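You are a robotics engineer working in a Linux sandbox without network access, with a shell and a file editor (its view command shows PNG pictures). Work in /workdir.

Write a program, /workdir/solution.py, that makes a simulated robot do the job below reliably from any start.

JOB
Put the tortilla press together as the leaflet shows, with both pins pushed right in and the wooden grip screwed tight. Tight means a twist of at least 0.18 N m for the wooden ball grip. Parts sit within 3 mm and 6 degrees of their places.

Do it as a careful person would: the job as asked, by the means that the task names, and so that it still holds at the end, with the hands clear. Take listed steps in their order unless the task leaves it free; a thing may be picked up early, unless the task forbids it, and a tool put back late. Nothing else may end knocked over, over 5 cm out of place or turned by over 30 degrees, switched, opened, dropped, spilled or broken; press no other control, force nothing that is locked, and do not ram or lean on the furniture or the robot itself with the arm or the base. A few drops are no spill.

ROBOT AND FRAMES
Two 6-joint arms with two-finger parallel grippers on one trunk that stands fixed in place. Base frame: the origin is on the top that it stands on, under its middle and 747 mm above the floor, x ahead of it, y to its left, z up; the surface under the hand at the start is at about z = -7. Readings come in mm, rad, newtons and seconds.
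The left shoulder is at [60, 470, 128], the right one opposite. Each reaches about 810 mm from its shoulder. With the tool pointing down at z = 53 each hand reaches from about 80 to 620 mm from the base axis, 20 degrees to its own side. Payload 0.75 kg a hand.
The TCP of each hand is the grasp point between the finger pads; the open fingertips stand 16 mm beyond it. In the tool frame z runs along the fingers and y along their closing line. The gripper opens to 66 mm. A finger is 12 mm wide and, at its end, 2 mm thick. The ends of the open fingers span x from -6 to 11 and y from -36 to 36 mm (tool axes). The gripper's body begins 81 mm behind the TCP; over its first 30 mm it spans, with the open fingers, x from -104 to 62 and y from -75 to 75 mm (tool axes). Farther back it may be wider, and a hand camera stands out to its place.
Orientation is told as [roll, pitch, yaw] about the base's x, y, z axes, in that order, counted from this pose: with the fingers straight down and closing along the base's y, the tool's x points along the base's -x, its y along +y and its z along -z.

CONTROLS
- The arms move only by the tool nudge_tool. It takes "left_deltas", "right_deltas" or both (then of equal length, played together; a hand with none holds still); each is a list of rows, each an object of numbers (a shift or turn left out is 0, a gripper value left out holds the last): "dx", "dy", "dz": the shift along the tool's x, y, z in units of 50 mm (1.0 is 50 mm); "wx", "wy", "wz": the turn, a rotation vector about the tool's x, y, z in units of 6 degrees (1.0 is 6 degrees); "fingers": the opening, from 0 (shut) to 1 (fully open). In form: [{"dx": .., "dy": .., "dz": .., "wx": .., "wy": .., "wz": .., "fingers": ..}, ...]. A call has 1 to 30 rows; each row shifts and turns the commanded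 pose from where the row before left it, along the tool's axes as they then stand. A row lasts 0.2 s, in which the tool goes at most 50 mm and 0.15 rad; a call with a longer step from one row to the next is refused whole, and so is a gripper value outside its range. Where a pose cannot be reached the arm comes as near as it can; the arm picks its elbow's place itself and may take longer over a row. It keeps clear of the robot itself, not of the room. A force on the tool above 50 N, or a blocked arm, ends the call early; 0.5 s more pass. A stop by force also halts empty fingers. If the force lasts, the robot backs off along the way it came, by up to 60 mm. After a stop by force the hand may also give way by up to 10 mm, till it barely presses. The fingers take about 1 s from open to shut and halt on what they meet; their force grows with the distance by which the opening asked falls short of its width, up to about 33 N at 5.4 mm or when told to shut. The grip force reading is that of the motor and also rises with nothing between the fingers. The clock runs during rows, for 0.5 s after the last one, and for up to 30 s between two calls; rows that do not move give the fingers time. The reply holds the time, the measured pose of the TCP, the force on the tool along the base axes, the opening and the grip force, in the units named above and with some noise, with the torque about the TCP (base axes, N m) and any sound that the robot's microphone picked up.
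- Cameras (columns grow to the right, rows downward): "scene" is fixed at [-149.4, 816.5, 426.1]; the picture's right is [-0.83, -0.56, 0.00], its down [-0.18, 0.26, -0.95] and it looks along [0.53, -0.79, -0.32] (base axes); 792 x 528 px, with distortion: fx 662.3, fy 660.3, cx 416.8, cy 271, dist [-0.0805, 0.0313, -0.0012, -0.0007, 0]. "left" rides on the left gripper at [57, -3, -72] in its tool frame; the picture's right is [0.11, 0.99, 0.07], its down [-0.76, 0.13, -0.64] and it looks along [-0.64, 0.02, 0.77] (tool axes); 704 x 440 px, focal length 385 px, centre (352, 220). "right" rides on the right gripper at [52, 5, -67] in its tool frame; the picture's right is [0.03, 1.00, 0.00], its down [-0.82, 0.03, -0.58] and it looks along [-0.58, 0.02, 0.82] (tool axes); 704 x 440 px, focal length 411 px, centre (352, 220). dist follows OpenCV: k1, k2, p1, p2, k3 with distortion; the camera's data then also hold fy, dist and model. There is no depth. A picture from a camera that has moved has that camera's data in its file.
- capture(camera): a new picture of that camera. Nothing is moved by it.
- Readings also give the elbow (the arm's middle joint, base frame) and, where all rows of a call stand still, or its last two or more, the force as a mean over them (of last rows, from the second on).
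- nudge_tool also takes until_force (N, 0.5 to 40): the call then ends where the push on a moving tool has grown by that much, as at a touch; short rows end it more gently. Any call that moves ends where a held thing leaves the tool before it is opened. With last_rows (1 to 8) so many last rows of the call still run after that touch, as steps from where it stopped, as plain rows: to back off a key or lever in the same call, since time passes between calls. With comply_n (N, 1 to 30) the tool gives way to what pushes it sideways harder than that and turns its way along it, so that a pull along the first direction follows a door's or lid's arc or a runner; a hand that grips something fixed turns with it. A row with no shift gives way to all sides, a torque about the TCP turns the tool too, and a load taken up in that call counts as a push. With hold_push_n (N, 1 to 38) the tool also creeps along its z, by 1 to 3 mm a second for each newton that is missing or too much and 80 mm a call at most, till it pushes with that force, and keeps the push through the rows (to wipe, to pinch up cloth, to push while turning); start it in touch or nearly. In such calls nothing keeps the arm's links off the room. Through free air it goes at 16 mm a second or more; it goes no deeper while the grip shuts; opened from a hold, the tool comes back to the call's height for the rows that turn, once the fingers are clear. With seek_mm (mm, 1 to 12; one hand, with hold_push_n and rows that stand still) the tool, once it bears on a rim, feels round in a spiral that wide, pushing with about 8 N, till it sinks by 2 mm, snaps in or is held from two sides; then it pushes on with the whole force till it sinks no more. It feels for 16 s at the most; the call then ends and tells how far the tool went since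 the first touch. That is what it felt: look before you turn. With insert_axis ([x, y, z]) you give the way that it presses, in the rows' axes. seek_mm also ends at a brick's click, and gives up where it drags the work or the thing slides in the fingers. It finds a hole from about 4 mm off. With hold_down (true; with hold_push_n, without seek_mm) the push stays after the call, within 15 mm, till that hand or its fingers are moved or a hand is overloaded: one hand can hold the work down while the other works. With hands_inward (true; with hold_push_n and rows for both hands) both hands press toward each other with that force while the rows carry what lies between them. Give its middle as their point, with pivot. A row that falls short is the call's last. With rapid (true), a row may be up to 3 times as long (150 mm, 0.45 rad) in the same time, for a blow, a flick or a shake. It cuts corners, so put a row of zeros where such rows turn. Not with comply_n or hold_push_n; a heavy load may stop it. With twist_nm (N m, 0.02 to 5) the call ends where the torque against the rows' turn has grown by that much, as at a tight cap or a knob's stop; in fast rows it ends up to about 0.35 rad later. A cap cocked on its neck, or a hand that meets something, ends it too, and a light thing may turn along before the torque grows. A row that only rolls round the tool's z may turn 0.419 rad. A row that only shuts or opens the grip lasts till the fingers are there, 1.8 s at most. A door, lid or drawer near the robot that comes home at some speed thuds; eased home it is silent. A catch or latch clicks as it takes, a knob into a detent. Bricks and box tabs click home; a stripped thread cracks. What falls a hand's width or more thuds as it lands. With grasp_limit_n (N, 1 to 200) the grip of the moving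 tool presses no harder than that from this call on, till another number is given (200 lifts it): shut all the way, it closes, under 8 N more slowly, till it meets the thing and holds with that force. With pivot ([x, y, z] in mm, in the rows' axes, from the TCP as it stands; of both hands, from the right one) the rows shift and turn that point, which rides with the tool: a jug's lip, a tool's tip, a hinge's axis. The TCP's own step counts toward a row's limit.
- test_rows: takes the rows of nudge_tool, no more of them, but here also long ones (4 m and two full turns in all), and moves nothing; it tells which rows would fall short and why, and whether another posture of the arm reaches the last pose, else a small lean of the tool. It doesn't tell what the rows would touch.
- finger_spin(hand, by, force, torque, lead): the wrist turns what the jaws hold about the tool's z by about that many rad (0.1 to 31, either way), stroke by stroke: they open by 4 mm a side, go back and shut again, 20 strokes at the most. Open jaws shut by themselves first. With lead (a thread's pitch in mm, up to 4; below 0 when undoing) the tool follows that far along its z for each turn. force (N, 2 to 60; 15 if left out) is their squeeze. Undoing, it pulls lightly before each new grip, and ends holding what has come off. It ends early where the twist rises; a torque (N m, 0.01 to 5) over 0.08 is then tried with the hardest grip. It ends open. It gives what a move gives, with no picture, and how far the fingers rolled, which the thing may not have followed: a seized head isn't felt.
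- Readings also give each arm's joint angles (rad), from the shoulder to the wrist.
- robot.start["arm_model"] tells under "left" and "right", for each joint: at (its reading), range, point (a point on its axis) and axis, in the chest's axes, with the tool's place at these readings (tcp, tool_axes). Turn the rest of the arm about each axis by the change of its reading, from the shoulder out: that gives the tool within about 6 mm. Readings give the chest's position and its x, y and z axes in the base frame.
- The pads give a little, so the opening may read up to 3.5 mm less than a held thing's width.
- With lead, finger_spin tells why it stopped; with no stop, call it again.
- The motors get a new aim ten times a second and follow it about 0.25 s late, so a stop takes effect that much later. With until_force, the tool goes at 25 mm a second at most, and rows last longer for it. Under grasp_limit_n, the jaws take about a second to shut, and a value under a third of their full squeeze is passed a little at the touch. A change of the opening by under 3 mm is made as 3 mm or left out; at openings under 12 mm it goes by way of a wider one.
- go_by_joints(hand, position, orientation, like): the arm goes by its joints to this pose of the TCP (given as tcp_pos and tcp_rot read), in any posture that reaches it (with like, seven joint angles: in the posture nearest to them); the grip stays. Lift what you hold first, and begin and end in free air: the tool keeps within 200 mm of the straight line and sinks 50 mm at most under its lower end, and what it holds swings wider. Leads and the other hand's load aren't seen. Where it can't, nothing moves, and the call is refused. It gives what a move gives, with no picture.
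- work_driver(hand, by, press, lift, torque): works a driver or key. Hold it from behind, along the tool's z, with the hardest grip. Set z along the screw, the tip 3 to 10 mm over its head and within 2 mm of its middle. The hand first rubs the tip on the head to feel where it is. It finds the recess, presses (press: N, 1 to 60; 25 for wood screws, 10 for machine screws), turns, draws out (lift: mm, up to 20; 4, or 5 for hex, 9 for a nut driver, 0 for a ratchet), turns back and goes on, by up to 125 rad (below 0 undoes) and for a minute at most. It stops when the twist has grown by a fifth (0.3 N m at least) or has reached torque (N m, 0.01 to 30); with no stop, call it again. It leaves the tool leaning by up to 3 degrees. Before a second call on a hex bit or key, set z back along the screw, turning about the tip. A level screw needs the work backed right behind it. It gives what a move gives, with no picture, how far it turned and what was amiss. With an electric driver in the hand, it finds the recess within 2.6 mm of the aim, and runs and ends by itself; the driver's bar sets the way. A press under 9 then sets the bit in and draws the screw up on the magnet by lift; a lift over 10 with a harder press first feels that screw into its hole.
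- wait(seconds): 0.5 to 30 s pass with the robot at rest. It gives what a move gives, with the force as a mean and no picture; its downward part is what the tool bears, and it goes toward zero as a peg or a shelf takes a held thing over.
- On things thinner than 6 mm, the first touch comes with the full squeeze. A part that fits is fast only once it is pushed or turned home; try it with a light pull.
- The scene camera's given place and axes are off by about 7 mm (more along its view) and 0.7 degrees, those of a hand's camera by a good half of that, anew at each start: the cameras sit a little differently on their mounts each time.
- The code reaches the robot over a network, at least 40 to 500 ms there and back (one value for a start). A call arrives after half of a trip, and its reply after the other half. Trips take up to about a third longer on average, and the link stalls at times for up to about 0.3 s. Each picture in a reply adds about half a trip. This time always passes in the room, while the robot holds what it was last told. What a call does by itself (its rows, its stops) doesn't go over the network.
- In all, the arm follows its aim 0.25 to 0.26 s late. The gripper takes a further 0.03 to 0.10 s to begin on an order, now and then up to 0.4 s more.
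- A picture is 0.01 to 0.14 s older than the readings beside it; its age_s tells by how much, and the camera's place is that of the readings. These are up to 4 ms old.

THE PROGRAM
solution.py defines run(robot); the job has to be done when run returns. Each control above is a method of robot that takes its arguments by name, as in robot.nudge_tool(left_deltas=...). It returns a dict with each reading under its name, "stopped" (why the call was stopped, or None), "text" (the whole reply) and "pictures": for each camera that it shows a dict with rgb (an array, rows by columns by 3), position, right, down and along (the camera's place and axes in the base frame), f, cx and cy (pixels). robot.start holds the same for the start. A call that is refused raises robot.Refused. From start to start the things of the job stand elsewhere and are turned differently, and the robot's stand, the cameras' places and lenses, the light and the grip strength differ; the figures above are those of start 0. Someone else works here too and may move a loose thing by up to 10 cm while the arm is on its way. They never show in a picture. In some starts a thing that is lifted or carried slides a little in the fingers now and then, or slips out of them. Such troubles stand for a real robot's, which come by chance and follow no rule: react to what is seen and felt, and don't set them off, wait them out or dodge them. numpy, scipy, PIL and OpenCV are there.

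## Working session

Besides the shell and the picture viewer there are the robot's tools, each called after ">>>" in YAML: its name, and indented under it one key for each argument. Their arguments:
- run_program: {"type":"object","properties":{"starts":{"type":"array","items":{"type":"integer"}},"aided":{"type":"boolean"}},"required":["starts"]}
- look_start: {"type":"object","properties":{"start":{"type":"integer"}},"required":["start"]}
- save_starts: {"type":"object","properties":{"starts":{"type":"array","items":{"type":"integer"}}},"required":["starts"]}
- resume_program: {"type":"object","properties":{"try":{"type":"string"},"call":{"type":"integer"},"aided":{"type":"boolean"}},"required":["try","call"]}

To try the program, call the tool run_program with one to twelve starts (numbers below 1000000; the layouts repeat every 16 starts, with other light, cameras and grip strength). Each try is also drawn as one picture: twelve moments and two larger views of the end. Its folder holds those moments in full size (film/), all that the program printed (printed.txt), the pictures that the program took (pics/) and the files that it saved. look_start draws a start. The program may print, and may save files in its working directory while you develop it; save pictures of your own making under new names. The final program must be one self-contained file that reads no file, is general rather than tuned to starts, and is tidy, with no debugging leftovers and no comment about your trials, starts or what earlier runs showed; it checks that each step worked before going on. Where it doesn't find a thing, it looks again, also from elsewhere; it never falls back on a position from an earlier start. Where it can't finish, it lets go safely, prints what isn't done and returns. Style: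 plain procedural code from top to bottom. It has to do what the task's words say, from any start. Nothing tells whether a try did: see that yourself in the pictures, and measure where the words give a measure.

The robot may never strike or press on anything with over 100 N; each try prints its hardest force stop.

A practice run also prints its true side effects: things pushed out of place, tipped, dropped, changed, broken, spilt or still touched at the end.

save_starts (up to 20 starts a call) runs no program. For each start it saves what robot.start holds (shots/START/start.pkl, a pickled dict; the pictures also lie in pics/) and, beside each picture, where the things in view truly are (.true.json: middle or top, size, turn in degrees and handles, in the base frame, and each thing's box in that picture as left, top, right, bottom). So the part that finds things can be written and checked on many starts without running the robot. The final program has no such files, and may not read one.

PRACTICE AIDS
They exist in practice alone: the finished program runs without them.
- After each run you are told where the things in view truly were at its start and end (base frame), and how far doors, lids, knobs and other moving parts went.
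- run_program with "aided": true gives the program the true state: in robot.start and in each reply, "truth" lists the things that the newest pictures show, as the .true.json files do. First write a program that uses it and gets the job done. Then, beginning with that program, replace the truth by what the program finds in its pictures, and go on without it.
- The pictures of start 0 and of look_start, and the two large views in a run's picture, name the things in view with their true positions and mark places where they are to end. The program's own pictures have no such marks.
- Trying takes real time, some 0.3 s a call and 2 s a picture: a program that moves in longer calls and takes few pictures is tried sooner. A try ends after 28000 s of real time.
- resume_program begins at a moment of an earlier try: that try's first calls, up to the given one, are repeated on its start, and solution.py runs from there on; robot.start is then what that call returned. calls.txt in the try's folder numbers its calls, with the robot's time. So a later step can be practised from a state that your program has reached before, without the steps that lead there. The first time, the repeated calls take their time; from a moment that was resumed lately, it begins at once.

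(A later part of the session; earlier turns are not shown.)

>>> run_program:
  starts: [0]
  aided: true

```text
start 0: the program ran to its end; ended at 82 s after 51 calls; force stops 0; side effects: none; picture: runs/008_start0/film.png
truly, at the start (base frame, mm): tortilla press base middle [298.0, -46.0, 34.0], turned -80.0 degrees; press top plate middle [251.0, 152.0, 15.0], turned 121.0 degrees; hinge pin middle [330.0, -316.0, 17.0], turned -80.0 degrees; press lever middle [335.0, -199.0, 22.0], turned 102.0 degrees; hinge pin middle [422.0, -388.0, 11.0], turned -157.0 degrees; wooden ball grip middle [351.0, 332.0, 20.0], turned -158.0 degrees; green drying board middle [313.0, -43.0, 5.0], turned -80.0 degrees
truly, at the end (base frame, mm): tortilla press base middle [298.0, -46.0, 34.0], turned -80.0 degrees; press top plate middle [251.0, 152.0, 15.0], turned 121.0 degrees; hinge pin middle [330.0, -316.0, 17.0], turned -80.0 degrees; press lever middle [335.0, -199.0, 22.0], turned 102.0 degrees; hinge pin middle [422.0, -388.0, 11.0], turned -157.0 degrees; wooden ball grip middle [351.0, 332.0, 20.0], turned -158.0 degrees; green drying board middle [313.0, -43.0, 5.0], turned -80.0 degrees; tortilla press leaflet middle [567.0, 38.0, 125.0], turned -80.0 degrees
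repeat
  0 -3.0 -4.5 1.3 -4.9 -1.5 -7.3 -2.3 -4.0 -3.7 -0.4
  1 -9.5 -3.6 -3.8 2.1 2.9 2.4 11.9 2.7 2.0 0.3
  2 8.9 -11.7 -5.7 -11.0 -14.4 -9.9 -27.8 -15.8 -16.4 -9.2
  3 -11.5 -16.6 -19.3 -14.7 -15.7 -9.6 -20.2 -13.8 -12.9 -16.2
  4 -7.6 10.4 5.6 1.7 3.8 2.8 7.0 7.7 7.1 0.1
  5 -4.1 -2.3 2.5 -5.4 3.4 -6.9 6.2 -5.7 -3.6 2.1
creep .6
  0 -0.5 -0.8 -0.8 -0.8 -0.6 0.6 0.1 -0.4 2.0 2.0 3.1 4.3 6.4 6.5 6.8 7.4 10.1 10.3 10.2 10.4 10.3 10.6 10.7 10.7
  1 0.8 1.2 1.2 2.3 2.2 7.2 8.5 8.0 6.9 7.0 8.5 8.9 7.9 8.6 8.6 13.3 12.3 12.1 15.6 15.7 16.6 16.3 15.7 15.7
  2 -8.5 -7.2 -7.2 -5.7 -4.9 -1.9 -3.9 1.1 6.3 6.5 4.4 3.5 6.1 4.8 6.2 3.6 5.5 5.7 5.4 4.8 3.8 6.7 7.9 7.9
  3 -15.2 -14.3 -14.3 -15.0 -14.9 -14.6 -13.3 -12.8 -12.6 -12.6 -13.9 -13.0 -12.2 -12.1 -12.9 -10.9 -11.4 -11.9 -0.2 -0.3 0.2 0.6 1.8 1.8
  4 0.0 0.6 0.6 0.4 -0.4 5.8 8.3 3.6 -1.0 -1.3 9.5 11.3 7.0 6.1 11.8 13.5 11.7 9.4 15.8 16.2 13.5 10.9 11.7 11.7
  5 3.0 1.7 1.7 3.1 3.0 6.1 5.3 5.1 5.9 5.8 9.5 10.3 9.5 9.8 11.9 10.9 13.3 13.7 13.3 13.6 13.2 12.5 12.7 12.7
wait
  0 10.7 10.7 10.7 10.7 10.7 10.1
  1 15.7 15.8 15.8 15.8 15.8 15.6
  2 7.9 8.1 8.1 8.1 8.1 7.7
  3 1.8 1.9 1.9 1.9 1.9 1.9
  4 11.7 11.5 11.5 11.5 11.5 12.2
  5 12.7 12.6 12.6 12.6 12.6 12.2
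```

```bash
cd /workdir; ls dev runs; cat dev/p1_core.py
```

```text
dev:
build.py
crop.py
fing.py
fit0.pkl
fit0.py
fit1.py
fit2.py
geo.py
jt.py
lib.py
models.py
mont.py
ov.py
p1_core.py
probe_lib.py
rp.py
t_survey.py
th.pkl
wrap.py

runs:
002_start1
003_start1
004_start0
005_start0
007_start0
008_start0
"""Puts the tortilla press together: top plate, pin, lever, pin, ball grip.

Edge models of the parts are fitted to the pictures of the hand cameras. One Kalman filter
holds the poses of the parts, their size and the errors of both arms and cameras.
Lengths are in mm and angles in rad; a pose is a 4 x 4 matrix in the robot's base frame.
"""
import cv2
import numpy as np
from scipy.spatial import ConvexHull
from scipy.spatial.transform import Rotation

X, Y, Z = np.eye(3)
ZERO = np.zeros(3)
DEG = np.pi / 180
HANDS = ("left", "right")
OTHER = {"left": "right", "right": "left"}
SIDE = {"left": 1, "right": -1}
PINS = ("first pin", "second pin")
PARTS = ("base", "plate", "lever", "grip") + PINS

W = {}  # all that the program knows at the moment; filled by begin()


# ---------------------------------------------------------------- poses

def unit(v):
    return v / (np.linalg.norm(v, axis=-1, keepdims=True) + 1e-12)


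def length(v):
    return float(np.linalg.norm(v))


def wrap(angle):
    return (angle + np.pi) % (2 * np.pi) - np.pi


def heading(v):
    return np.arctan2(v[1], v[0])


def pose(shift=ZERO, rotation=ZERO):
    T = np.eye(4)
    T[:3, :3] = cv2.Rodrigues(np.array(rotation, float))[0]
    T[:3, 3] = shift
    return T


def turn(rotation):
    return pose(ZERO, rotation)


def inv(T):
    return np.linalg.inv(T)


def apply(T, points):
    return np.asarray(points) @ T[:3, :3].T + T[:3, 3]


def rotation_of(T):
    return Rotation.from_matrix(T[:3, :3]).as_rotvec()


def raised(T, height):
    return pose(height * Z) @ T


# ---------------------------------------------------------------- shapes of the parts
# A solid is (edges, planes). An edge row holds a point, its tangent, and for the contour of a
# round body its signed radius and taper. A plane row holds an outward normal and an offset.

def spread(a, b, gap):
    count = max(2, round(abs(b - a) / gap))
    return a + (b - a) * (np.arange(count) + 0.5) / count


def line(a, b, gap):
    a, b = np.array(a, float), np.array(b, float)
    return np.array([[*(a + t * (b - a)), *unit(b - a), 0, 0]
                     for t in spread(0, 1, gap / length(b - a))])


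def box(low, high, gap=3.0):
    low, high = np.array(low, float), np.array(high, float)
    corners = [np.where([i & 1, i & 2, i & 4], high, low) for i in range(8)]
    edges = [line(corners[i], corners[i | bit], gap)
             for i in range(8) for bit in (1, 2, 4) if not i & bit]
    return np.vstack(edges), np.vstack([np.c_[np.eye(3), high], np.c_[-np.eye(3), -low]])


def ring(axis, centre, radius, gap=2.0):
    angles = spread(0, 2 * np.pi, gap / radius)[:, None]
    out = np.cos(angles) * np.roll(axis, 1) + np.sin(angles) * np.roll(axis, 2)
    return np.c_[centre + radius * out, np.cross(axis, out), 0 * out[:, :2]], np.zeros((0, 4))


def cone(axis, centre, ends, radii, gap=2.0, rims=(0, 1)):
    centre = np.array(centre, float)
    taper = (radii[1] - radii[0]) / (ends[1] - ends[0])
    edges = [ring(axis, centre + axis * ends[i], radii[i], gap)[0] for i in rims]
    edges += [[[*(centre + axis * t), *axis, side * (radii[0] + taper * (t - ends[0])), taper]]
              for t in spread(*ends, gap) for side in (1, -1)]
    facets = 48 if radii[0] > 30 else 16
    normals = ring(axis, ZERO, 1.0, 2 * np.pi / facets)[0][:, :3] - taper * axis
    offsets = normals @ (centre + axis * ends[0]) + radii[0] * np.cos(np.pi / facets)
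    lids = [[*axis, centre @ axis + ends[1]], [*-axis, -centre @ axis - ends[0]]]
    return np.vstack(edges), np.vstack([np.c_[normals, offsets] / np.hypot(1, taper), lids])


def shape(*solids):
    return {"edges": np.vstack([edges for edges, _ in solids]),
            "hulls": [planes for _, planes in solids if len(planes)]}


# The base's y runs from its tall ears to its low ears; the pins go in from its +x side.
LOW_HINGE = np.array([0, 97.2, 28.6])
TALL_HINGE = np.array([0, -97.3, 53.6])
EAR_FACE = 23.1
KNUCKLE = np.array([0, 97.3, 8.9])
STUD_TOP = np.array([0, 201.9, 16.0])
PIN_TIP = np.array([53.8, 0, 0])
PIN_SHOULDER = 8.9


def base_shape():
    solids = [cone(Z, ZERO, (11.5, 18.7), (81, 81), 5),
              box((-22.8, 70, 10.2), (22.8, 111.8, 17.6)),
              box((-22.8, -111.8, 10.2), (22.8, -70, 17.6)),
              box((-14, 107.2, 16), (14, 111.3, 28.3)),
              box((-9.2, -111.4, 16), (9.2, -107.5, 53.2))]
    for hinge, inner in ((LOW_HINGE, 13.5), (TALL_HINGE, 8.7)):
        for a, b in ((inner, EAR_FACE), (-EAR_FACE, -inner)):
            edges, planes = cone(X, hinge, (a, b), (8.75, 8.75))
            solids.append((edges[edges[:, 2] > hinge[2] - 0.01], planes))
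            edges, planes = box((a, hinge[1] - 8.75, 16), (b, hinge[1] + 8.75, hinge[2]), 2.5)
            solids.append((edges[edges[:, 5] > 0.5], planes))
        solids += [ring(X, hinge + x * X, 4.25, 1.2) for x in (EAR_FACE, inner)]
        solids.append(cone(X, hinge, (-25.3, -EAR_FACE), (7.1, 7.1), rims=(0,)))
    return shape(*solids)


PIN_SHAPE = shape(cone(X, ZERO, (-PIN_SHOULDER, PIN_SHOULDER), (8.7, 8.7)),
                  cone(X, ZERO, (PIN_SHOULDER, 49), (2.7, 2.7), rims=()),
                  cone(X, ZERO, (49, PIN_TIP[0]), (2.7, 1.6), 1.2, rims=(1,)))
SHAPES = {
    "base": base_shape(),
    "plate": shape(cone(Z, ZERO, (0, 4.2), (79, 79), 5, rims=(1,)),
                   cone(Z, ZERO, (4.2, 6.8), (79, 76.4), 5, rims=(1,)),
                   box((-5.6, -65.7, 6.8), (5.6, 71.1, 24.2), 4),
                   box((-12, 67.6, 3.8), (12, 92, 14.2)),
                   cone(X, KNUCKLE, (-12.2, 12.2), (8.7, 8.7)),
                   ring(X, KNUCKLE + 12.2 * X, 4.1, 1.5), ring(X, KNUCKLE - 12.2 * X, 4.1, 1.5)),
    "lever": shape(box((-6.6, 5, -8.6), (6.6, 193, 4.3), 5),
                   cone(X, ZERO, (-7.6, 7.6), (8.7, 8.7)),
                   ring(X, 7.6 * X, 4.1, 1.5), ring(X, -7.6 * X, 4.1, 1.5),
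                   cone(Z, STUD_TOP * Y, (-8.8, 5.3), (12.2, 12.2)),
                   cone(Z, STUD_TOP * Y, (5.3, STUD_TOP[2]), (2.6, 2.6), 1.5)),
    "grip": shape(cone(Z, ZERO, (0, 13.8), (10.2, 10.2), rims=(0,)),
                  cone(Z, ZERO, (13.8, 17.2), (12.2, 15.7), rims=(1,)),
                  cone(Z, ZERO, (17.2, 31), (15.7, 15.7), rims=()),
                  cone(Z, ZERO, (31, 34.6), (15.7, 13))),
    "first pin": PIN_SHAPE,
    "second pin": PIN_SHAPE,
}

# One finger in the tool's axes, with y counted outward from its pad.
FINGER_EDGES = np.vstack([line((-2.6, 0.3, 13), (-14.7, 3.6, -21.7), 1.5),
                          line((-0.6, 0, 16.3), (5.7, 0, 16.5), 0.7),
                          line((9.3, 2.7, 13.3), (15, 15, -15.3), 1.3)])
FINGER_BODIES = (np.array([(-1.4, 0, 16.3), (6.5, 0, 16.5), (7, 1.5, 16), (-26, 6.6, -54),
                           (16.4, 17.8, -22), (16.4, 4, -22), (-26, 34, -54)]),
                 np.array([(16, 6, -30), (16, 24, -30), (10, 32, -40), (-10, 44, -54),
                           (-24, 8, -54), (18, 26, -50), (18, 7, -50)]))
HAND_BODY = box((-104, -75, -130), (62, 75, -81), 25)


def both_fingers(points, opening):
    return [(points + opening / 2 * Y) * [1, side, 1] for side in (1, -1)]


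def outline(edges, eye):
    """The points and tangents of the edges, with the contours as they appear from eye."""
    points, tangents = edges[:, :3].copy(), edges[:, 3:6].copy()
    real = np.ones(len(edges), bool)
    i = np.flatnonzero(edges[:, 6])
    axis, radius, taper = tangents[i], edges[i, 6:7], edges[i, 7:8]
    along = ((eye - points[i]) * axis).sum(1, keepdims=True)
    across = eye - points[i] - along * axis
    cos = (abs(radius) + taper * along) / (np.linalg.norm(across, axis=1, keepdims=True) + 1e-9)
    real[i] = abs(cos[:, 0]) < 0.98
    cos, across = cos.clip(-1, 1), unit(across)
    out = cos * across + np.sign(radius) * np.sqrt(1 - cos ** 2) * np.cross(axis, across)
    points[i] += abs(radius) * out
    tangents[i] = axis + taper * out
    return points[real], tangents[real]


def hidden(hulls, eye, points, grow=-0.15):
    """Which points lie in or behind one of the convex hulls."""
    result = np.zeros(len(points), bool)
    for planes in hulls:
        rate = (points - eye) @ planes[:, :3].T
        rate[abs(rate) < 1e-9] = 1e-9
        t = (planes[:, 3] + grow - planes[:, :3] @ eye) / rate
        enter = np.where(rate < 0, t, 0).max(1, initial=0)
        result |= enter < np.where(rate > 0, t, 1).min(1, initial=1)
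    return result


# ---------------------------------------------------------------- the arms

SHOULDER = {hand: np.array([60, 470 * SIDE[hand], 128.0]) for hand in HANDS}
UPPER_ARM = np.array([59.55, 0, 300])
FOREARM = 300.0
HAND_LENGTH = 199.8
JOINT_LOW = np.array([-2.0, -1.7, 0.55, -2.9, 0.25, -2.95])
JOINT_HIGH = np.array([2.0, 1.17, 2.9, 2.9, 2.12, 2.95])
JOINT_SAG = np.array([0, 0.012, 0, 0, 0, 0])
JOINT_LAG = np.array([0.005, 0.0135, 0.005, 0.004, 0.005, 0.006])


def chain(hand, q):
    """The tool's pose at these joint angles, and each joint's twist about the origin."""
    waist = turn(q[0] * Z)
    upper = waist @ turn(q[1] * Y)
    fore = upper @ pose(UPPER_ARM, q[2] * Y) @ turn(q[3] * Z)
    wrist = fore @ pose(FOREARM * Z, q[4] * Y)
    joints = ((waist, 2), (upper, 1), (upper @ pose(UPPER_ARM), 1), (fore, 2), (wrist, 1), (wrist, 2))
    points = np.array([T[:3, 3] for T, _ in joints]) + SHOULDER[hand]
    axes = np.array([T[:3, i] for T, i in joints])
    tool = pose(SHOULDER[hand]) @ wrist @ pose(HAND_LENGTH * Z, q[5] * Z)
    return tool, np.c_[np.cross(points, axes), axes].T


def solve_arm(hand, tool):
    """The joint angles for this pose; out of reach they leave the elbow straight."""
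    wrist = apply(tool, -HAND_LENGTH * Z) - SHOULDER[hand]
    upper, crook = length(UPPER_ARM), np.arctan2(UPPER_ARM[0], UPPER_ARM[2])
    cos = (wrist @ wrist - upper ** 2 - FOREARM ** 2) / (2 * upper * FOREARM)
    bend = np.arccos(np.clip(cos, -1, 1))
    lean = (np.arctan2(length(wrist[:2]), wrist[2]) - crook
            - np.arctan2(FOREARM * np.sin(bend), upper + FOREARM * np.cos(bend)))
    M = (turn(heading(wrist) * Z) @ turn((lean + bend + crook) * Y)).T @ tool
    return np.array([heading(wrist), lean, bend + crook, np.arctan2(M[1, 2], M[0, 2]),
                     np.arccos(np.clip(M[2, 2], -1, 1)), np.arctan2(M[2, 1], -M[2, 0])])


def joints_for(hand, goal):
    """The joint readings at which the tool truly is at goal."""
    est = W["est"]
    return solve_arm(hand, inv(est[hand + " foot"]) @ goal @ inv(est[hand])) - est[hand + " joints"]


def joint_margin(hand, *goals):
    q = np.array([joints_for(hand, goal) for goal in goals])
    return min((q - JOINT_LOW).min(), (JOINT_HIGH - q).min())


# ---------------------------------------------------------------- the filter

NODES = [hand + end for hand in HANDS for end in (" foot", " joints", "", " camera")] + list(PARTS)
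SLOT = {name: slice(6 * i, 6 * i + 6) for i, name in enumerate(NODES)}
STATES = 6 * len(NODES) + 1  # the last one is the size of the parts
WANDER = np.array([1.0, 1.0, 1.0, 0.004, 0.004, 0.004])  # what the joint offsets don't explain


def size():
    return W["est"]["size"]


def place(name, est, joints):
    """The pose of a node, and how each of the filter's states would twist it."""
    if name in HANDS:
        foot, basis = place(name + " foot", est, joints)
        tool, basis[:, SLOT[name + " joints"]] = chain(name, joints[name] + est[name + " joints"])
        T = foot @ tool
    elif W["parent"].get(name):
        T, basis = place(W["parent"][name], est, joints)
    else:
        T, basis = np.eye(4), np.zeros((6, STATES))
    T = T @ est[name]
    R = T[:3, :3]
    basis[:, SLOT[name]] = np.block([[R, np.cross(T[:3, 3], R.T).T], [0 * R, R]])
    return T, basis


def where(name):
    return place(name, W["est"], W["joints"])[0]


def spot(name, point):
    """Where a point of a part's model is."""
    return apply(where(name), size() * np.array(point))


def corrected(est, change):
    new = {"size": est["size"] * (1 + change[-1])}
    for name in est.keys() - {"size"}:
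        step = change[SLOT[name]]
        new[name] = est[name] + step if est[name].ndim == 1 else est[name] @ pose(step[:3], step[3:])
< truncated lines 348-356 >
...):
    W["est"][name], W["parent"][name] = value, parent
    W["cov"][SLOT[name], :] = W["cov"][:, SLOT[name]] = 0
    loosen(name, shift, rotation)


def attach(name, parent):
    """From now on the part rides with parent; with None it lies still."""
    T, before = place(name, W["est"], W["joints"])
    W["est"][name], W["parent"][name] = (inv(where(parent)) @ T if parent else T), parent
    after = place(name, W["est"], W["joints"])[1]
    change = np.eye(STATES)
    change[SLOT[name]] += np.linalg.solve(after[:, SLOT[name]], before - after)
    W["cov"] = change @ W["cov"] @ change.T


def weigh(jacobian, misfit, weight):
    """The change of the states, and their covariance, after these measurements."""
    cov = np.linalg.solve(np.eye(STATES) + W["cov"] @ (jacobian.T * weight) @ jacobian, W["cov"])
    return cov @ (jacobian.T @ (weight * misfit)), (cov + cov.T) / 2


def read(reply):
    """Takes in the readings of a reply."""
    W["reply"] = reply
    for hand in HANDS:
        tool = pose(reply[hand + "_tcp_pos"],
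                    Rotation.from_euler("xyz", reply[hand + "_tcp_rot"]).as_rotvec())
        q = solve_arm(hand, tool @ turn(np.pi * Y))
        keep = np.exp(-length(q - W["joints"].get(hand, q)) / 0.7 - 0.01)
        W["joints"] = {**W["joints"], hand: q}
        W["est"][hand] = pose(keep * W["est"][hand][:3, 3], keep * rotation_of(W["est"][hand]))
        W["cov"][SLOT[hand], :] *= keep
        W["cov"][:, SLOT[hand]] *= keep
        loosen(hand, *np.split(WANDER * np.sqrt(1 - keep ** 2), 2))
    return reply


def opening(hand):
    return W["reply"][hand + "_opening"]


def begin(robot):
    W.update(robot=robot, est={"size": 1.03}, parent={}, joints={}, cov=np.zeros((STATES, STATES)),
             lead={hand: -JOINT_SAG for hand in HANDS})
    W["cov"][-1, -1] = 0.04 ** 2
    for hand in HANDS:
        assume(hand + " foot", np.eye(4), 5, 0.003)
        assume(hand + " joints", np.array([0, 0.01, 0, 0, 0.04, 0]), 0.012, (0.025, 0.04, 0.025))
        assume(hand, np.eye(4), WANDER[:3], WANDER[3:])
    read(robot.start)
    for hand in HANDS:
        picture = robot.start["pictures"][hand]
        axes = np.array([picture["right"], picture["down"], picture["along"]]).T
        mount = inv(chain(hand, W["joints"][hand])[0]) @ pose(picture["position"], rotation_of(axes))
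        assume(hand + " camera", mount, (2.5, 2.5, 5), 0.005, hand)


# ---------------------------------------------------------------- seeing

CONTRASTS = np.array([[1 / 3, 1 / 3, 1 / 3], [-1.2, 1.2, 0], [0, 0.8, -0.8]], np.float32)
BINS = 8


def project(shot, camera, points):
    local = (points - camera[:3, 3]) @ camera[:3, :3]
    return local[..., :2] / np.maximum(local[..., 2:], 1) * shot["f"] + shot["centre"]


def sample(image, pixels):
    return cv2.remap(image, pixels.astype(np.float32), None, cv2.INTER_LINEAR)


def snap(hand):
    """A new picture of a hand's camera, with its edges worked out."""
    picture = W["robot"].capture(camera=hand)["pictures"][hand]
    shot = {"hand": hand, "joints": W["joints"], "opening": {h: opening(h) for h in HANDS},
            "f": picture["f"], "centre": np.array([picture["cx"], picture["cy"]]) - 0.5,
            "rgb": cv2.GaussianBlur(np.float32(picture["rgb"]), (0, 0), 0.8), "maps": {}}
    level = 32 * (cv2.GaussianBlur(shot["rgb"], (0, 0), 5) + 14)
    gx = cv2.transform(cv2.Scharr(shot["rgb"], cv2.CV_32F, 1, 0) / level, CONTRASTS)
    gy = cv2.transform(cv2.Scharr(shot["rgb"], cv2.CV_32F, 0, 1) / level, CONTRASTS)
    xx, xy, yy = (np.einsum("ijk,ijk->ij", a, b) for a, b in ((gx, gx), (gx, gy), (gy, gy)))
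    clutter = cv2.GaussianBlur(np.sqrt(xx + yy), (0, 0), 4) ** 2
    shot["tensor"] = np.dstack([xx, xy, yy, clutter])
    fingers = np.zeros(xx.shape, np.uint8)
    for body in FINGER_BODIES:
        for points in both_fingers(body, opening(hand)):
            pixels = project(shot, W["est"][hand + " camera"], points)
            cv2.fillConvexPoly(fingers, cv2.convexHull(np.int32(pixels.round())), 1)
    shot["free"] = np.float32(1 - cv2.dilate(fingers, np.ones((9, 9), np.uint8)))
    return shot


def edge_strength(tensor, nx, ny):
    """The gradient's energy along a normal, and how much like a sharp edge that is (0 to 1)."""
    energy = (tensor[..., 0] * nx * nx + 2 * tensor[..., 1] * nx * ny + tensor[..., 2] * ny * ny).clip(0)
    share = energy / (tensor[..., 0] + tensor[..., 2] + 1e-7)
    return energy, share ** 4 * energy / (energy + tensor[..., 3] + 0.012 ** 2)


def edge_maps(shot, reach, masked):
    """For each direction, how near each pixel is to an edge of that direction."""
    if (reach, masked) not in shot["maps"]:
        if "plain" not in shot["maps"]:
            shot["maps"]["plain"] = [edge_strength(shot["tensor"], float(np.cos(a)), float(np.sin(a)))[1] ** 2
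                                     for a in np.arange(BINS) * np.pi / BINS]
        kernel = np.ones((2 * reach - 1, 2 * reach - 1), np.uint8)
        maps = [cv2.dilate(m * shot["free"] if masked else m, kernel) for m in shot["maps"]["plain"]]
        shot["maps"][reach, masked] = np.array([np.pad(cv2.GaussianBlur(m, (0, 0), 0.7 * reach), 1)
                                                for m in maps])
    return shot["maps"][reach, masked]


def edge_score(maps, pixels, normals):
    """How well each set of pixels lies on edges with these normals."""
    bins = np.rint(np.arctan2(normals[..., 1], normals[..., 0]) * BINS / np.pi).astype(int) % BINS
    columns = (pixels[..., 0] + 1.5).clip(0, maps.shape[2] - 1).astype(int)
    rows = (pixels[..., 1] + 1.5).clip(0, maps.shape[1] - 1).astype(int)
    return maps[bins, rows, columns].mean(-1)


def in_sight(shot, name, est):
    """The edge points of a part that nothing hides, and their tangents, in its own axes."""
    hand, scale = shot["hand"], est["size"]
    if name == hand:
        return (np.vstack(both_fingers(FINGER_EDGES[:, :3], shot["opening"][hand])),
                np.vstack(both_fingers(FINGER_EDGES[:, 3:6], 0)))
    camera = place(hand + " camera", est, shot["joints"])[0]
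    T, eye = place(name, est, shot["joints"])[0], camera[:3, 3]
    points, tangents = outline(SHAPES[name]["edges"], apply(inv(T), eye) / scale)
    world = apply(T, points * scale)
    pixels = project(shot, camera, world)
    seen = np.flatnonzero((sample(shot["free"], pixels[None])[0] > 0.5)
                          & (abs(pixels - shot["centre"]) < shot["centre"] - 3).all(1))
    for other in PARTS:
        if other in est:
            back = inv(place(other, est, shot["joints"])[0])
            seen = seen[~hidden(SHAPES[other]["hulls"], apply(back, eye) / scale,
                                apply(back, world[seen]) / scale)]
    back = inv(place(OTHER[hand], est, shot["joints"])[0])
    hulls = [ConvexHull(finger).equations * [1, 1, 1, -1] for body in FINGER_BODIES
             for finger in both_fingers(body, shot["opening"][OTHER[hand]])]
    seen = seen[~hidden(hulls, apply(back, eye), apply(back, world[seen]), 1.0)]
    return points[seen], tangents[seen]


def predict(shot, name, est, points, tangents):
    """The pixels of these edge points, their normals, and how the states would move the pixels."""
    camera, camera_basis = place(shot["hand"] + " camera", est, shot["joints"])
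    T, basis = place(name, est, shot["joints"])
    world = apply(T, points * (est["size"] if name in PARTS else 1))
    pixels = project(shot, camera, world)
    along = unit(project(shot, camera, world + 0.01 * tangents @ T[:3, :3].T) - pixels)
    depth = (world - camera[:3, 3]) @ camera[:3, 2]
    slope = ((shot["f"] * camera[:3, :2].T - (pixels - shot["centre"])[..., None] * camera[:3, 2])
             / depth[:, None, None])
    motion = np.concatenate([slope, np.cross(world[:, None], slope)], 2) @ (basis - camera_basis)
    if name in PARTS:
        motion[..., -1] = (slope * (world - T[:3, 3])[:, None]).sum(2)
    return pixels, along[:, ::-1] * [1, -1], motion


def nearest_edges(shot, pixels, normals, blur):
    """How far along each normal the likeliest edge lies, how sure that is, and how strong."""
    steps = np.arange(-3 * blur - 1, 3 * blur + 1.1, 0.5)
    tensor = sample(shot["tensor"], pixels[:, None] + steps[:, None] * normals[:, None])
    energy, strength = edge_strength(tensor, normals[:, :1], normals[:, 1:])
    slope = cv2.GaussianBlur(np.sqrt(energy), (5, 1), 1.0)
    before, here, after = slope[:, :-2], slope[:, 1:-1], slope[:, 2:]
    peak = (here > before) & (here >= after)
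    offsets = steps[1:-1] + 0.25 * peak * (before - after) / np.minimum(before - 2 * here + after, -1e-9)
    odds = peak * strength[:, 1:-1] ** 2 * np.exp(-0.5 * (offsets / blur) ** 2)
    best = np.arange(len(pixels)), odds.argmax(1)
    return offsets[best], odds[best] / (odds.sum(1) + 0.15), odds[best]


def likely_changes(shot, name, points, tangents):
    """Searches all that the filter deems possible for changes that put the model on edges."""
    skip = max(1, len(points) // 130)
    pixels, normals, motion = predict(shot, name, W["est"], points[::skip], tangents[::skip])
    values, vectors = np.linalg.eigh(W["cov"])
    root = vectors * np.sqrt(values.clip(0))
    modes, sizes, directions = np.linalg.svd(motion.reshape(-1, STATES) @ root, full_matrices=False)
    modes, sizes = np.float32(modes[:, :7] * sizes[:7]), sizes[:7] / np.sqrt(len(pixels)) + 1e-6
    if sizes[0] < 1.5:
        return [np.zeros(STATES)]
    random = np.random.default_rng(0)
    kept, width = np.zeros((1, 7)), np.where(sizes > 1.5, 1.3, 0.3)
    for reach in [r for r in (8, 4) if sizes[0] > 1.5 * r] + [2, 2, 1]:
        tried = np.repeat(kept, 3000 // len(kept), 0)
        tried = np.vstack([kept, tried + width * random.standard_normal(tried.shape)])
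        moved = np.float32(pixels) + (np.float32(tried) @ modes.T).reshape(len(tried), -1, 2)
        score = edge_score(edge_maps(shot, reach, name in PARTS), moved, normals)
        kept = tried[np.argsort(0.002 * (tried ** 2).sum(1) - score)[:60]]
        width = np.minimum(0.7, 0.6 * reach / sizes)
    return [root @ directions[:7].T @ kept[0]] + ([np.zeros(STATES)] if sizes[0] < 8 else [])


def fit(shot, name):
    """Fits a part to a picture. Gives the quality (0 to 1), the new estimates and covariance."""
    best = 0.0, W["est"], W["cov"]
    edges = in_sight(shot, name, W["est"])
    if len(edges[0]) < 15:
        return best
    for change in likely_changes(shot, name, *edges):
        for step, blur in enumerate((2.5, 2.0, 1.5, 1.5, 1.2, 1.2)):
            est = corrected(W["est"], change)
            if step % 3 == 0:
                edges = in_sight(shot, name, est)
            if len(edges[0]) < 15:
                break
            pixels, normals, motion = predict(shot, name, est, *edges)
            offsets, sure, strength = nearest_edges(shot, pixels, normals, blur)
            jacobian = np.einsum("ij,ijk->ik", normals, motion)
            weight = sure / blur ** 2 * min(0.6, 90 / len(sure))
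            change, cov = weigh(jacobian, offsets + jacobian @ change, weight)
        else:
            if strength.mean() > best[0]:
                best = float(strength.mean()), corrected(W["est"], change), cov
    return best


GOOD_FIT = 0.25


def see(shot, name):
    """Updates the filter if the part shows in the picture about where it is thought to be."""
    quality, est, cov = fit(shot, name)
    if quality > GOOD_FIT:
        W["est"], W["cov"] = est, cov
    return quality > GOOD_FIT


# ---------------------------------------------------------------- moving

def rows_along(path):
    steps = [inv(a) @ b for a, b in zip(path, path[1:])]
    return [dict(zip(("dx", "dy", "dz", "wx", "wy", "wz"),
                     np.r_[T[:3, 3] / 50, rotation_of(T) / (6 * DEG)].tolist())) for T in steps]


def nudge(hand, rows, **options):
    """Plays the rows. False if they were stopped."""
    for i in range(0, len(rows), 30):
        if read(W["robot"].nudge_tool(**{hand + "_deltas": rows[i:i + 30]}, **options))["stopped"]:
            return False
    return True


def move_joints(hand, by, step=40, **options):
    """Turns the joints, each after taking up the lead that its friction asks for."""
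    q, old = W["joints"][hand], W["lead"][hand]
    lead = np.where(abs(by) > 1e-6, np.sign(by) * JOINT_LAG, old)
    start = q + JOINT_SAG + lead
    first, last = chain(hand, start)[0], chain(hand, start + by)[0]
    count = 1
    while True:
        path = [chain(hand, q + JOINT_SAG + old)[0]]
        for t in np.arange(1, count + 1) / count:
            T = chain(hand, start + t * by)[0]
            straight = first[:3, 3] + t * (last[:3, 3] - first[:3, 3])
            T[:3, 3] = straight if abs(by).max() < 0.45 else [*T[:2, 3], max(T[2, 3], straight[2])]
            path.append(T)
        gaps = [inv(a) @ b for a, b in zip([first] + path[1:], path[1:])]
        excess = max(max(length(T[:3, 3]) / min(step, 30), length(rotation_of(T)) / 0.1) for T in gaps)
        if excess <= 1:
            break
        count = max(count + 1, int(count * excess))
    if length(path[1][:3, 3] - path[0][:3, 3]) > 45 or length(rotation_of(inv(path[0]) @ path[1])) > 0.14:
        path.insert(1, first)
    done = nudge(hand, rows_along(path), **options)
    W["lead"][hand] = np.clip(lead + by - (W["joints"][hand] - q), -JOINT_LAG, JOINT_LAG)
    moved = abs(W["joints"][hand] - q) > 0.002
    W["lead"][hand][moved] = (np.sign(W["joints"][hand] - q) * JOINT_LAG)[moved]
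    return done


def move(hand, goal, step=40, **options):
    by = np.clip(joints_for(hand, goal), JOINT_LOW - 0.05, JOINT_HIGH + 0.05) - W["joints"][hand]
    by[abs(by) < [0.001, 0.001, 0.002, 0.01, 0.01, 0.01]] = 0
    return move_joints(hand, by, step, **options)


def settle(hand, goal, point=ZERO, within=0.7, tries=7):
    """Brings a point of the tool to where goal puts it, with the arm's three big joints."""
    for _ in range(tries):
        here = apply(where(hand), point)
        miss = apply(goal, point) - here
        if length(miss) < within:
            return True
        twists = chain(hand, W["joints"][hand])[1][:, :3]
        levers = twists[:3] + np.cross(twists[3:].T, here).T
        by = np.linalg.solve(levers, miss)
        by[abs(by) * np.linalg.norm(levers, axis=0) < within / 3] = 0
        move_joints(hand, np.r_[by.clip(-0.06, 0.06), ZERO], 4)
    return False


def fingers(hand, width, **options):
    nudge(hand, [{"fingers": float(np.clip(width / 66, 0, 1))}, {}], **options)


def view_pose(hand, target, bearing, dip, distance):
    """The tool's pose from which the camera sees target just off the fingertips."""
    mount = W["est"][hand + " camera"]
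    sight = unit(np.array([12, 0, 16]) - mount[:3, 3] * [1, 0, 1])
    T = turn(bearing * Z) @ turn((np.arctan2(-sight[0], sight[2]) + dip + np.pi / 2) * Y)
    return pose(target - apply(T, mount[:3, 3] * [1, 0, 1] + distance * sight)) @ T
```

```bash
cd /workdir; cat dev/build.py dev/wrap.py dev/rp.py dev/t_survey.py dev/jt.py
```

```text
# build.py [final | trial.py [run_dir mark]] -> solution.py
import sys,glob,pickle,base64,zlib
s='\n\n'.join(open(f).read() for f in sorted(glob.glob('/workdir/dev/p[0-9]_*.py')))
if sys.argv[1:]!=['final']:
    s+=open('/workdir/dev/wrap.py').read()
    open('/workdir/dev/lib.py','w').write(s)
    if len(sys.argv)>2:
        m=[d for d in pickle.load(open(glob.glob('/workdir/runs/'+sys.argv[2]+'*')[0]+'/log.pkl','rb')) if d['call']=='mark' and d['tag']==sys.argv[3]][-1]
        s+='\nBLOB=%r\n_N[0]=%d\n'%(base64.b64encode(zlib.compress(pickle.dumps(m['state']))),m['n']);print('resume at call',m['n'])
    if len(sys.argv)>1: s+=open(sys.argv[1]).read()
open('/workdir/solution.py','w').write(s);compile(s,'s','exec')


# ================================================================ development wrapper
import pickle as _pk, copy as _cp, traceback as _tb, time as _tm, base64 as _b64, zlib as _zl
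np.set_printoptions(precision=1, suppress=True, linewidth=200)
_LOG = []
_N = [0]
def _state():
    return _cp.deepcopy({k: v for k, v in W.items() if k not in ("robot", "reply", "shots")})
class _Spy:
    def __init__(s, r): s.r = r; s.start = r.start; s.Refused = r.Refused; s.truth = r.start.get("truth")
    def __getattr__(s, name):
        def call(**kw):
            r = getattr(s.r, name)(**kw); _N[0] += 1
            d = {k: v for k, v in r.items() if k != "pictures"}
            d.update(call=name, kw=kw, n=_N[0])
            if r.get("truth"): s.truth = r["truth"]
            if name == "capture":
                p = dict(r["pictures"][kw["camera"]]); p["rgb"] = cv2.imencode(".jpg", p["rgb"], [cv2.IMWRITE_JPEG_QUALITY, 98, cv2.IMWRITE_JPEG_SAMPLING_FACTOR, cv2.IMWRITE_JPEG_SAMPLING_FACTOR_444])[1]
                d.update(picture=p, state=_state(), reply={k: v for k, v in W["reply"].items() if k != "pictures"}, fits=[])
            else:
                ex = [l for l in r["text"].split("\n") if not l.startswith(("left_", "right_", "chest", "t:")) and "allow a turn" not in l and "mean" not in l]
                if ex: print("  [%d] %s" % (_N[0], " | ".join(ex)[:400]))
            _LOG.append(d); return r
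        return call
_snap, _see = snap, see
def snap(hand):
    s = _snap(hand); s["log"] = _LOG[-1]; return s
def see(shot, name, *a, **k):
    before = _state(); res = []; global fit; f0 = fit
    def f1(*a, **k): res.append(f0(*a, **k)); return res[-1]
    fit = f1
    try: ok = _see(shot, name, *a, **k)
    finally: fit = f0
    shot["log"]["fits"].append(dict(name=name, q=res[-1][0], ok=ok, before=before, est=_cp.deepcopy(res[-1][1]), parent=dict(W["parent"])))
    if not ok: print("  [%d] not seen: %s %.2f" % (shot["log"]["n"], name, res[-1][0]))
    return ok
def mark(tag):
    _LOG.append(dict(call="mark", tag=tag, n=_N[0], state=_state())); print("== %s at call %d t=%.0f" % (tag, _N[0], W["reply"]["t"]))
def restore(robot, blob):
    W.update(_pk.loads(_zl.decompress(_b64.b64decode(blob)))); W["robot"] = robot; W["reply"] = robot.start; W["shots"] = []
_TN = {"base": "tortilla press base", "plate": "press top plate", "lever": "press lever", "grip": "wooden ball grip", "first pin": "hinge pin", "second pin": "hinge pin"}
_TC = {"base": (0, 0, 31.2), "plate": (0, 13.5, 12.3), "lever": (0, 102.7, 3.7), "grip": (0, 0, 17.8), "first pin": (22.4, 0, 0), "second pin": (22.4, 0, 0)}
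def truth(name):
    c = [t for t in (W["robot"].truth or []) if t["name"] == _TN[name]]
    if name in W["est"]: c.sort(key=lambda t: length(t["centre"] - spot(name, _TC[name])))
    return c[0] if c else None
def cheat(name):
    c = [t for t in W["robot"].start["truth"] if t["name"] == _TN[name]]
    if not c: return
    t = c[-1 if name == "second pin" else 0]
    T = pose(t["centre"], (t["yaw"] + (180 if name in PINS else 0)) * DEG * Z) @ turn((np.pi if name == "grip" and t["tilt"] > 90 else 0) * X) @ pose(-np.array(_TC[name]) * size())
    flat = name in ("base", "plate")
    assume(name, T, (8, 8, 5), (0.002, 0.002, 0.05) if flat else (0.05, 0.1, 0.05))
def tell(*names):
    for n in names:
        t = truth(n); T = where(n)
        print("   ", n, "est", spot(n, _TC[n]), "yaw %.1f" % (heading(T[:3, 0]) / DEG), "true", t and (t["centre"], t["yaw"], t["tilt"]))
_run = globals().get("run")
def run(robot):
    spy = _Spy(robot); t0 = _tm.process_time()
    _LOG.append(dict(call="start", n=0, start={k: (v if k != "pictures" else {c: {a: b for a, b in p.items() if a != "rgb"} for c, p in v.items()}) for k, v in robot.start.items()}))
    try: (globals().get("trial") or _run)(spy)
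    except Exception: print(_tb.format_exc()[-1500:])
    finally:
        mark("end"); print("cpu %.0f s" % (_tm.process_time() - t0)); _pk.dump(_LOG, open("log.pkl", "wb"))
import sys,glob,pickle;sys.path.insert(0,'/workdir/dev')
import lib
from lib import *
from lib import _snap,_see,_cp,_TC,_TN
def load(r): return pickle.load(open(glob.glob('/workdir/runs/%s*'%r)[0]+'/log.pkl','rb'))
class Fake:
    def __init__(s,d): s.d=d
    def capture(s,camera): return {'pictures':{camera:{**s.d['picture'],'rgb':cv2.imdecode(s.d['picture']['rgb'],1)}}}
def reshot(d,state=None):
    W.update(_cp.deepcopy(state or d['state']));W['reply']=d['reply'];W['robot']=Fake(d);W.setdefault('shots',[]);return _snap(d['kw']['camera'])
def overlay(shot,fits,z=1):
    im=cv2.resize(((shot['rgb'][:,:,::-1]/255.)**.6*255).astype(np.uint8),None,fx=z,fy=z,interpolation=cv2.INTER_CUBIC);P=[]
    for name,est,ok in fits:
        e=in_sight(shot,name,est)
        if len(e[0]):
            P=predict(shot,name,est,*e)[0]
            for u in P: cv2.circle(im,tuple((((u+.5)*z-.5)*8).round().astype(int).tolist()),8,((255,255,0) if name!='base' else (0,255,255)) if ok else (255,0,255),-1,cv2.LINE_AA,3)
    return np.ascontiguousarray(im[::-1,::-1]),((np.array([703,439])-np.median(P,0))*z if len(P) else np.array([352,220])*z)
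def sheet(ims,cols,out='/tmp/m.png'):
    while len(ims)%cols: ims.append(ims[0]*0)
    cv2.imwrite(out,np.vstack([np.hstack(ims[i:i+cols]) for i in range(0,len(ims),cols)]))
def label(im,t): cv2.putText(im,t,(3,14),0,.45,(0,0,0),3);cv2.putText(im,t,(3,14),0,.45,(255,255,255),1);return im
if __name__=='__main__':
    # rp.py zoom run:a-b run:n ...   zoom<=1 whole picture; >1 crop round the last fitted part
    z=float(sys.argv[1]);ims=[]
    for a in sys.argv[2:]:
        r,ns=a.split(':');L=load(r)
        for n in ns.split(','):
          n,_,xy=n.partition('@');lo,hi=int(n.split('-')[0]),int(n.split('-')[-1])
          for d in L:
            if d['call']=='capture' and lo<=d['n']<=hi:
                s=reshot(d)
                if d['fits']: W['parent']=d['fits'][-1]['parent']
                im,c=overlay(s,[(f['name'],f['est'],f['ok']) for f in d['fits']],max(z,1))
                if xy: c=np.array(list(map(float,xy.split('x'))))*z
                im=cv2.resize(im,None,fx=z,fy=z,interpolation=cv2.INTER_AREA) if z<=1 else cv2.getRectSubPix(im,(400,340),tuple(map(float,c)))
                ims.append(label(im,'%s:%d %s '%(r,d['n'],s['hand'][0])+' '.join('%s %.2f'%(f['name'][:3],f['q']) for f in d['fits'])))
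    sheet(ims,min(len(ims),max(1,1450//ims[0].shape[1])))
def trial(robot):
    begin(robot)
    for n in PARTS: cheat(n)
    move('left',view_pose('left',np.array([330,400,0]),-20*DEG,70*DEG,350))
    for hand,views in(('right',[((330,-340),40,70,350),((330,-190),65,70,350),((310,-10),70,55,360)]),('left',[((330,400),-20,70,350),((330,230),-60,70,350),((310,40),-70,55,360)])):
        shots=[]
        for tg,az,el,d in views:
            g=view_pose(hand,np.array([*tg,0]),az*DEG,el*DEG,d);move(hand,g);shots.append(snap(hand))
            see(shots[-1],hand)
        for s in shots[::-1]:
            for n in PARTS:
                if n in W['est'] and len(in_sight(s,n,W['est'])[0])>(150 if n in('base','plate') else 50) and n not in PINS: see(s,n)
        c=spot('base',(0,0,20));b=heading(c-SHOULDER[hand])
        for az,el,d in((25,45,230),(-35,55,230)):
            g=view_pose(hand,c,b-SIDE[hand]*az*DEG,el*DEG,d)
            if joint_margin(hand,g)>0: move(hand,g);see(snap(hand),'base')
        print(hand,W['est'][hand+' joints']*1e3,W['est'][hand+' foot'][:3,3],'size %.3f'%size())
        if hand=='right':
            for d in([0,0,20],[10,0,0],[0,-10,0],[0,10,-15]):
                g=pose(d)@g;move(hand,g);e=where(hand)[:3,3]-g[:3,3];n=_N[0];ok=settle(hand,g);print(' settle',e,ok,_N[0]-n,where(hand)[:3,3]-g[:3,3])
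        tg,az,el,d=views[0];move(hand,view_pose(hand,np.array([*tg,0]),az*DEG,el*DEG,d))
    W['robot'].truth=robot.start['truth'];tell(*[n for n in PARTS[:4] if n in W['est']])
from rp import *
L=load(sys.argv[1]);h=sys.argv[2];a,b=int(sys.argv[3]),int(sys.argv[4])
tool=lambda r:pose(r[h+'_tcp_pos'],Rotation.from_euler('xyz',r[h+'_tcp_rot']).as_rotvec())@turn(np.pi*Y)
C=tool(L[0]['start']);qc0=qm0=solve_arm(h,C)
for d in L:
    if d['call']=='nudge_tool':
        for r in d['kw'].get(h+'_deltas',[]): C=C@pose([50*r.get(k,0) for k in('dx','dy','dz')],[6*DEG*r.get(k,0) for k in('wx','wy','wz')])
        qc,qm=solve_arm(h,C),solve_arm(h,tool(d))
        f=lambda v:' '.join('%5.1f'%x for x in v*1e3)
        if a<=d['n']<=b: print(d['n'],'dc',f(qc-qc0),'| dm',f(qm-qm0),'| lag',f((qm-qc)[:3]))
        qc0,qm0=qc,qm
```

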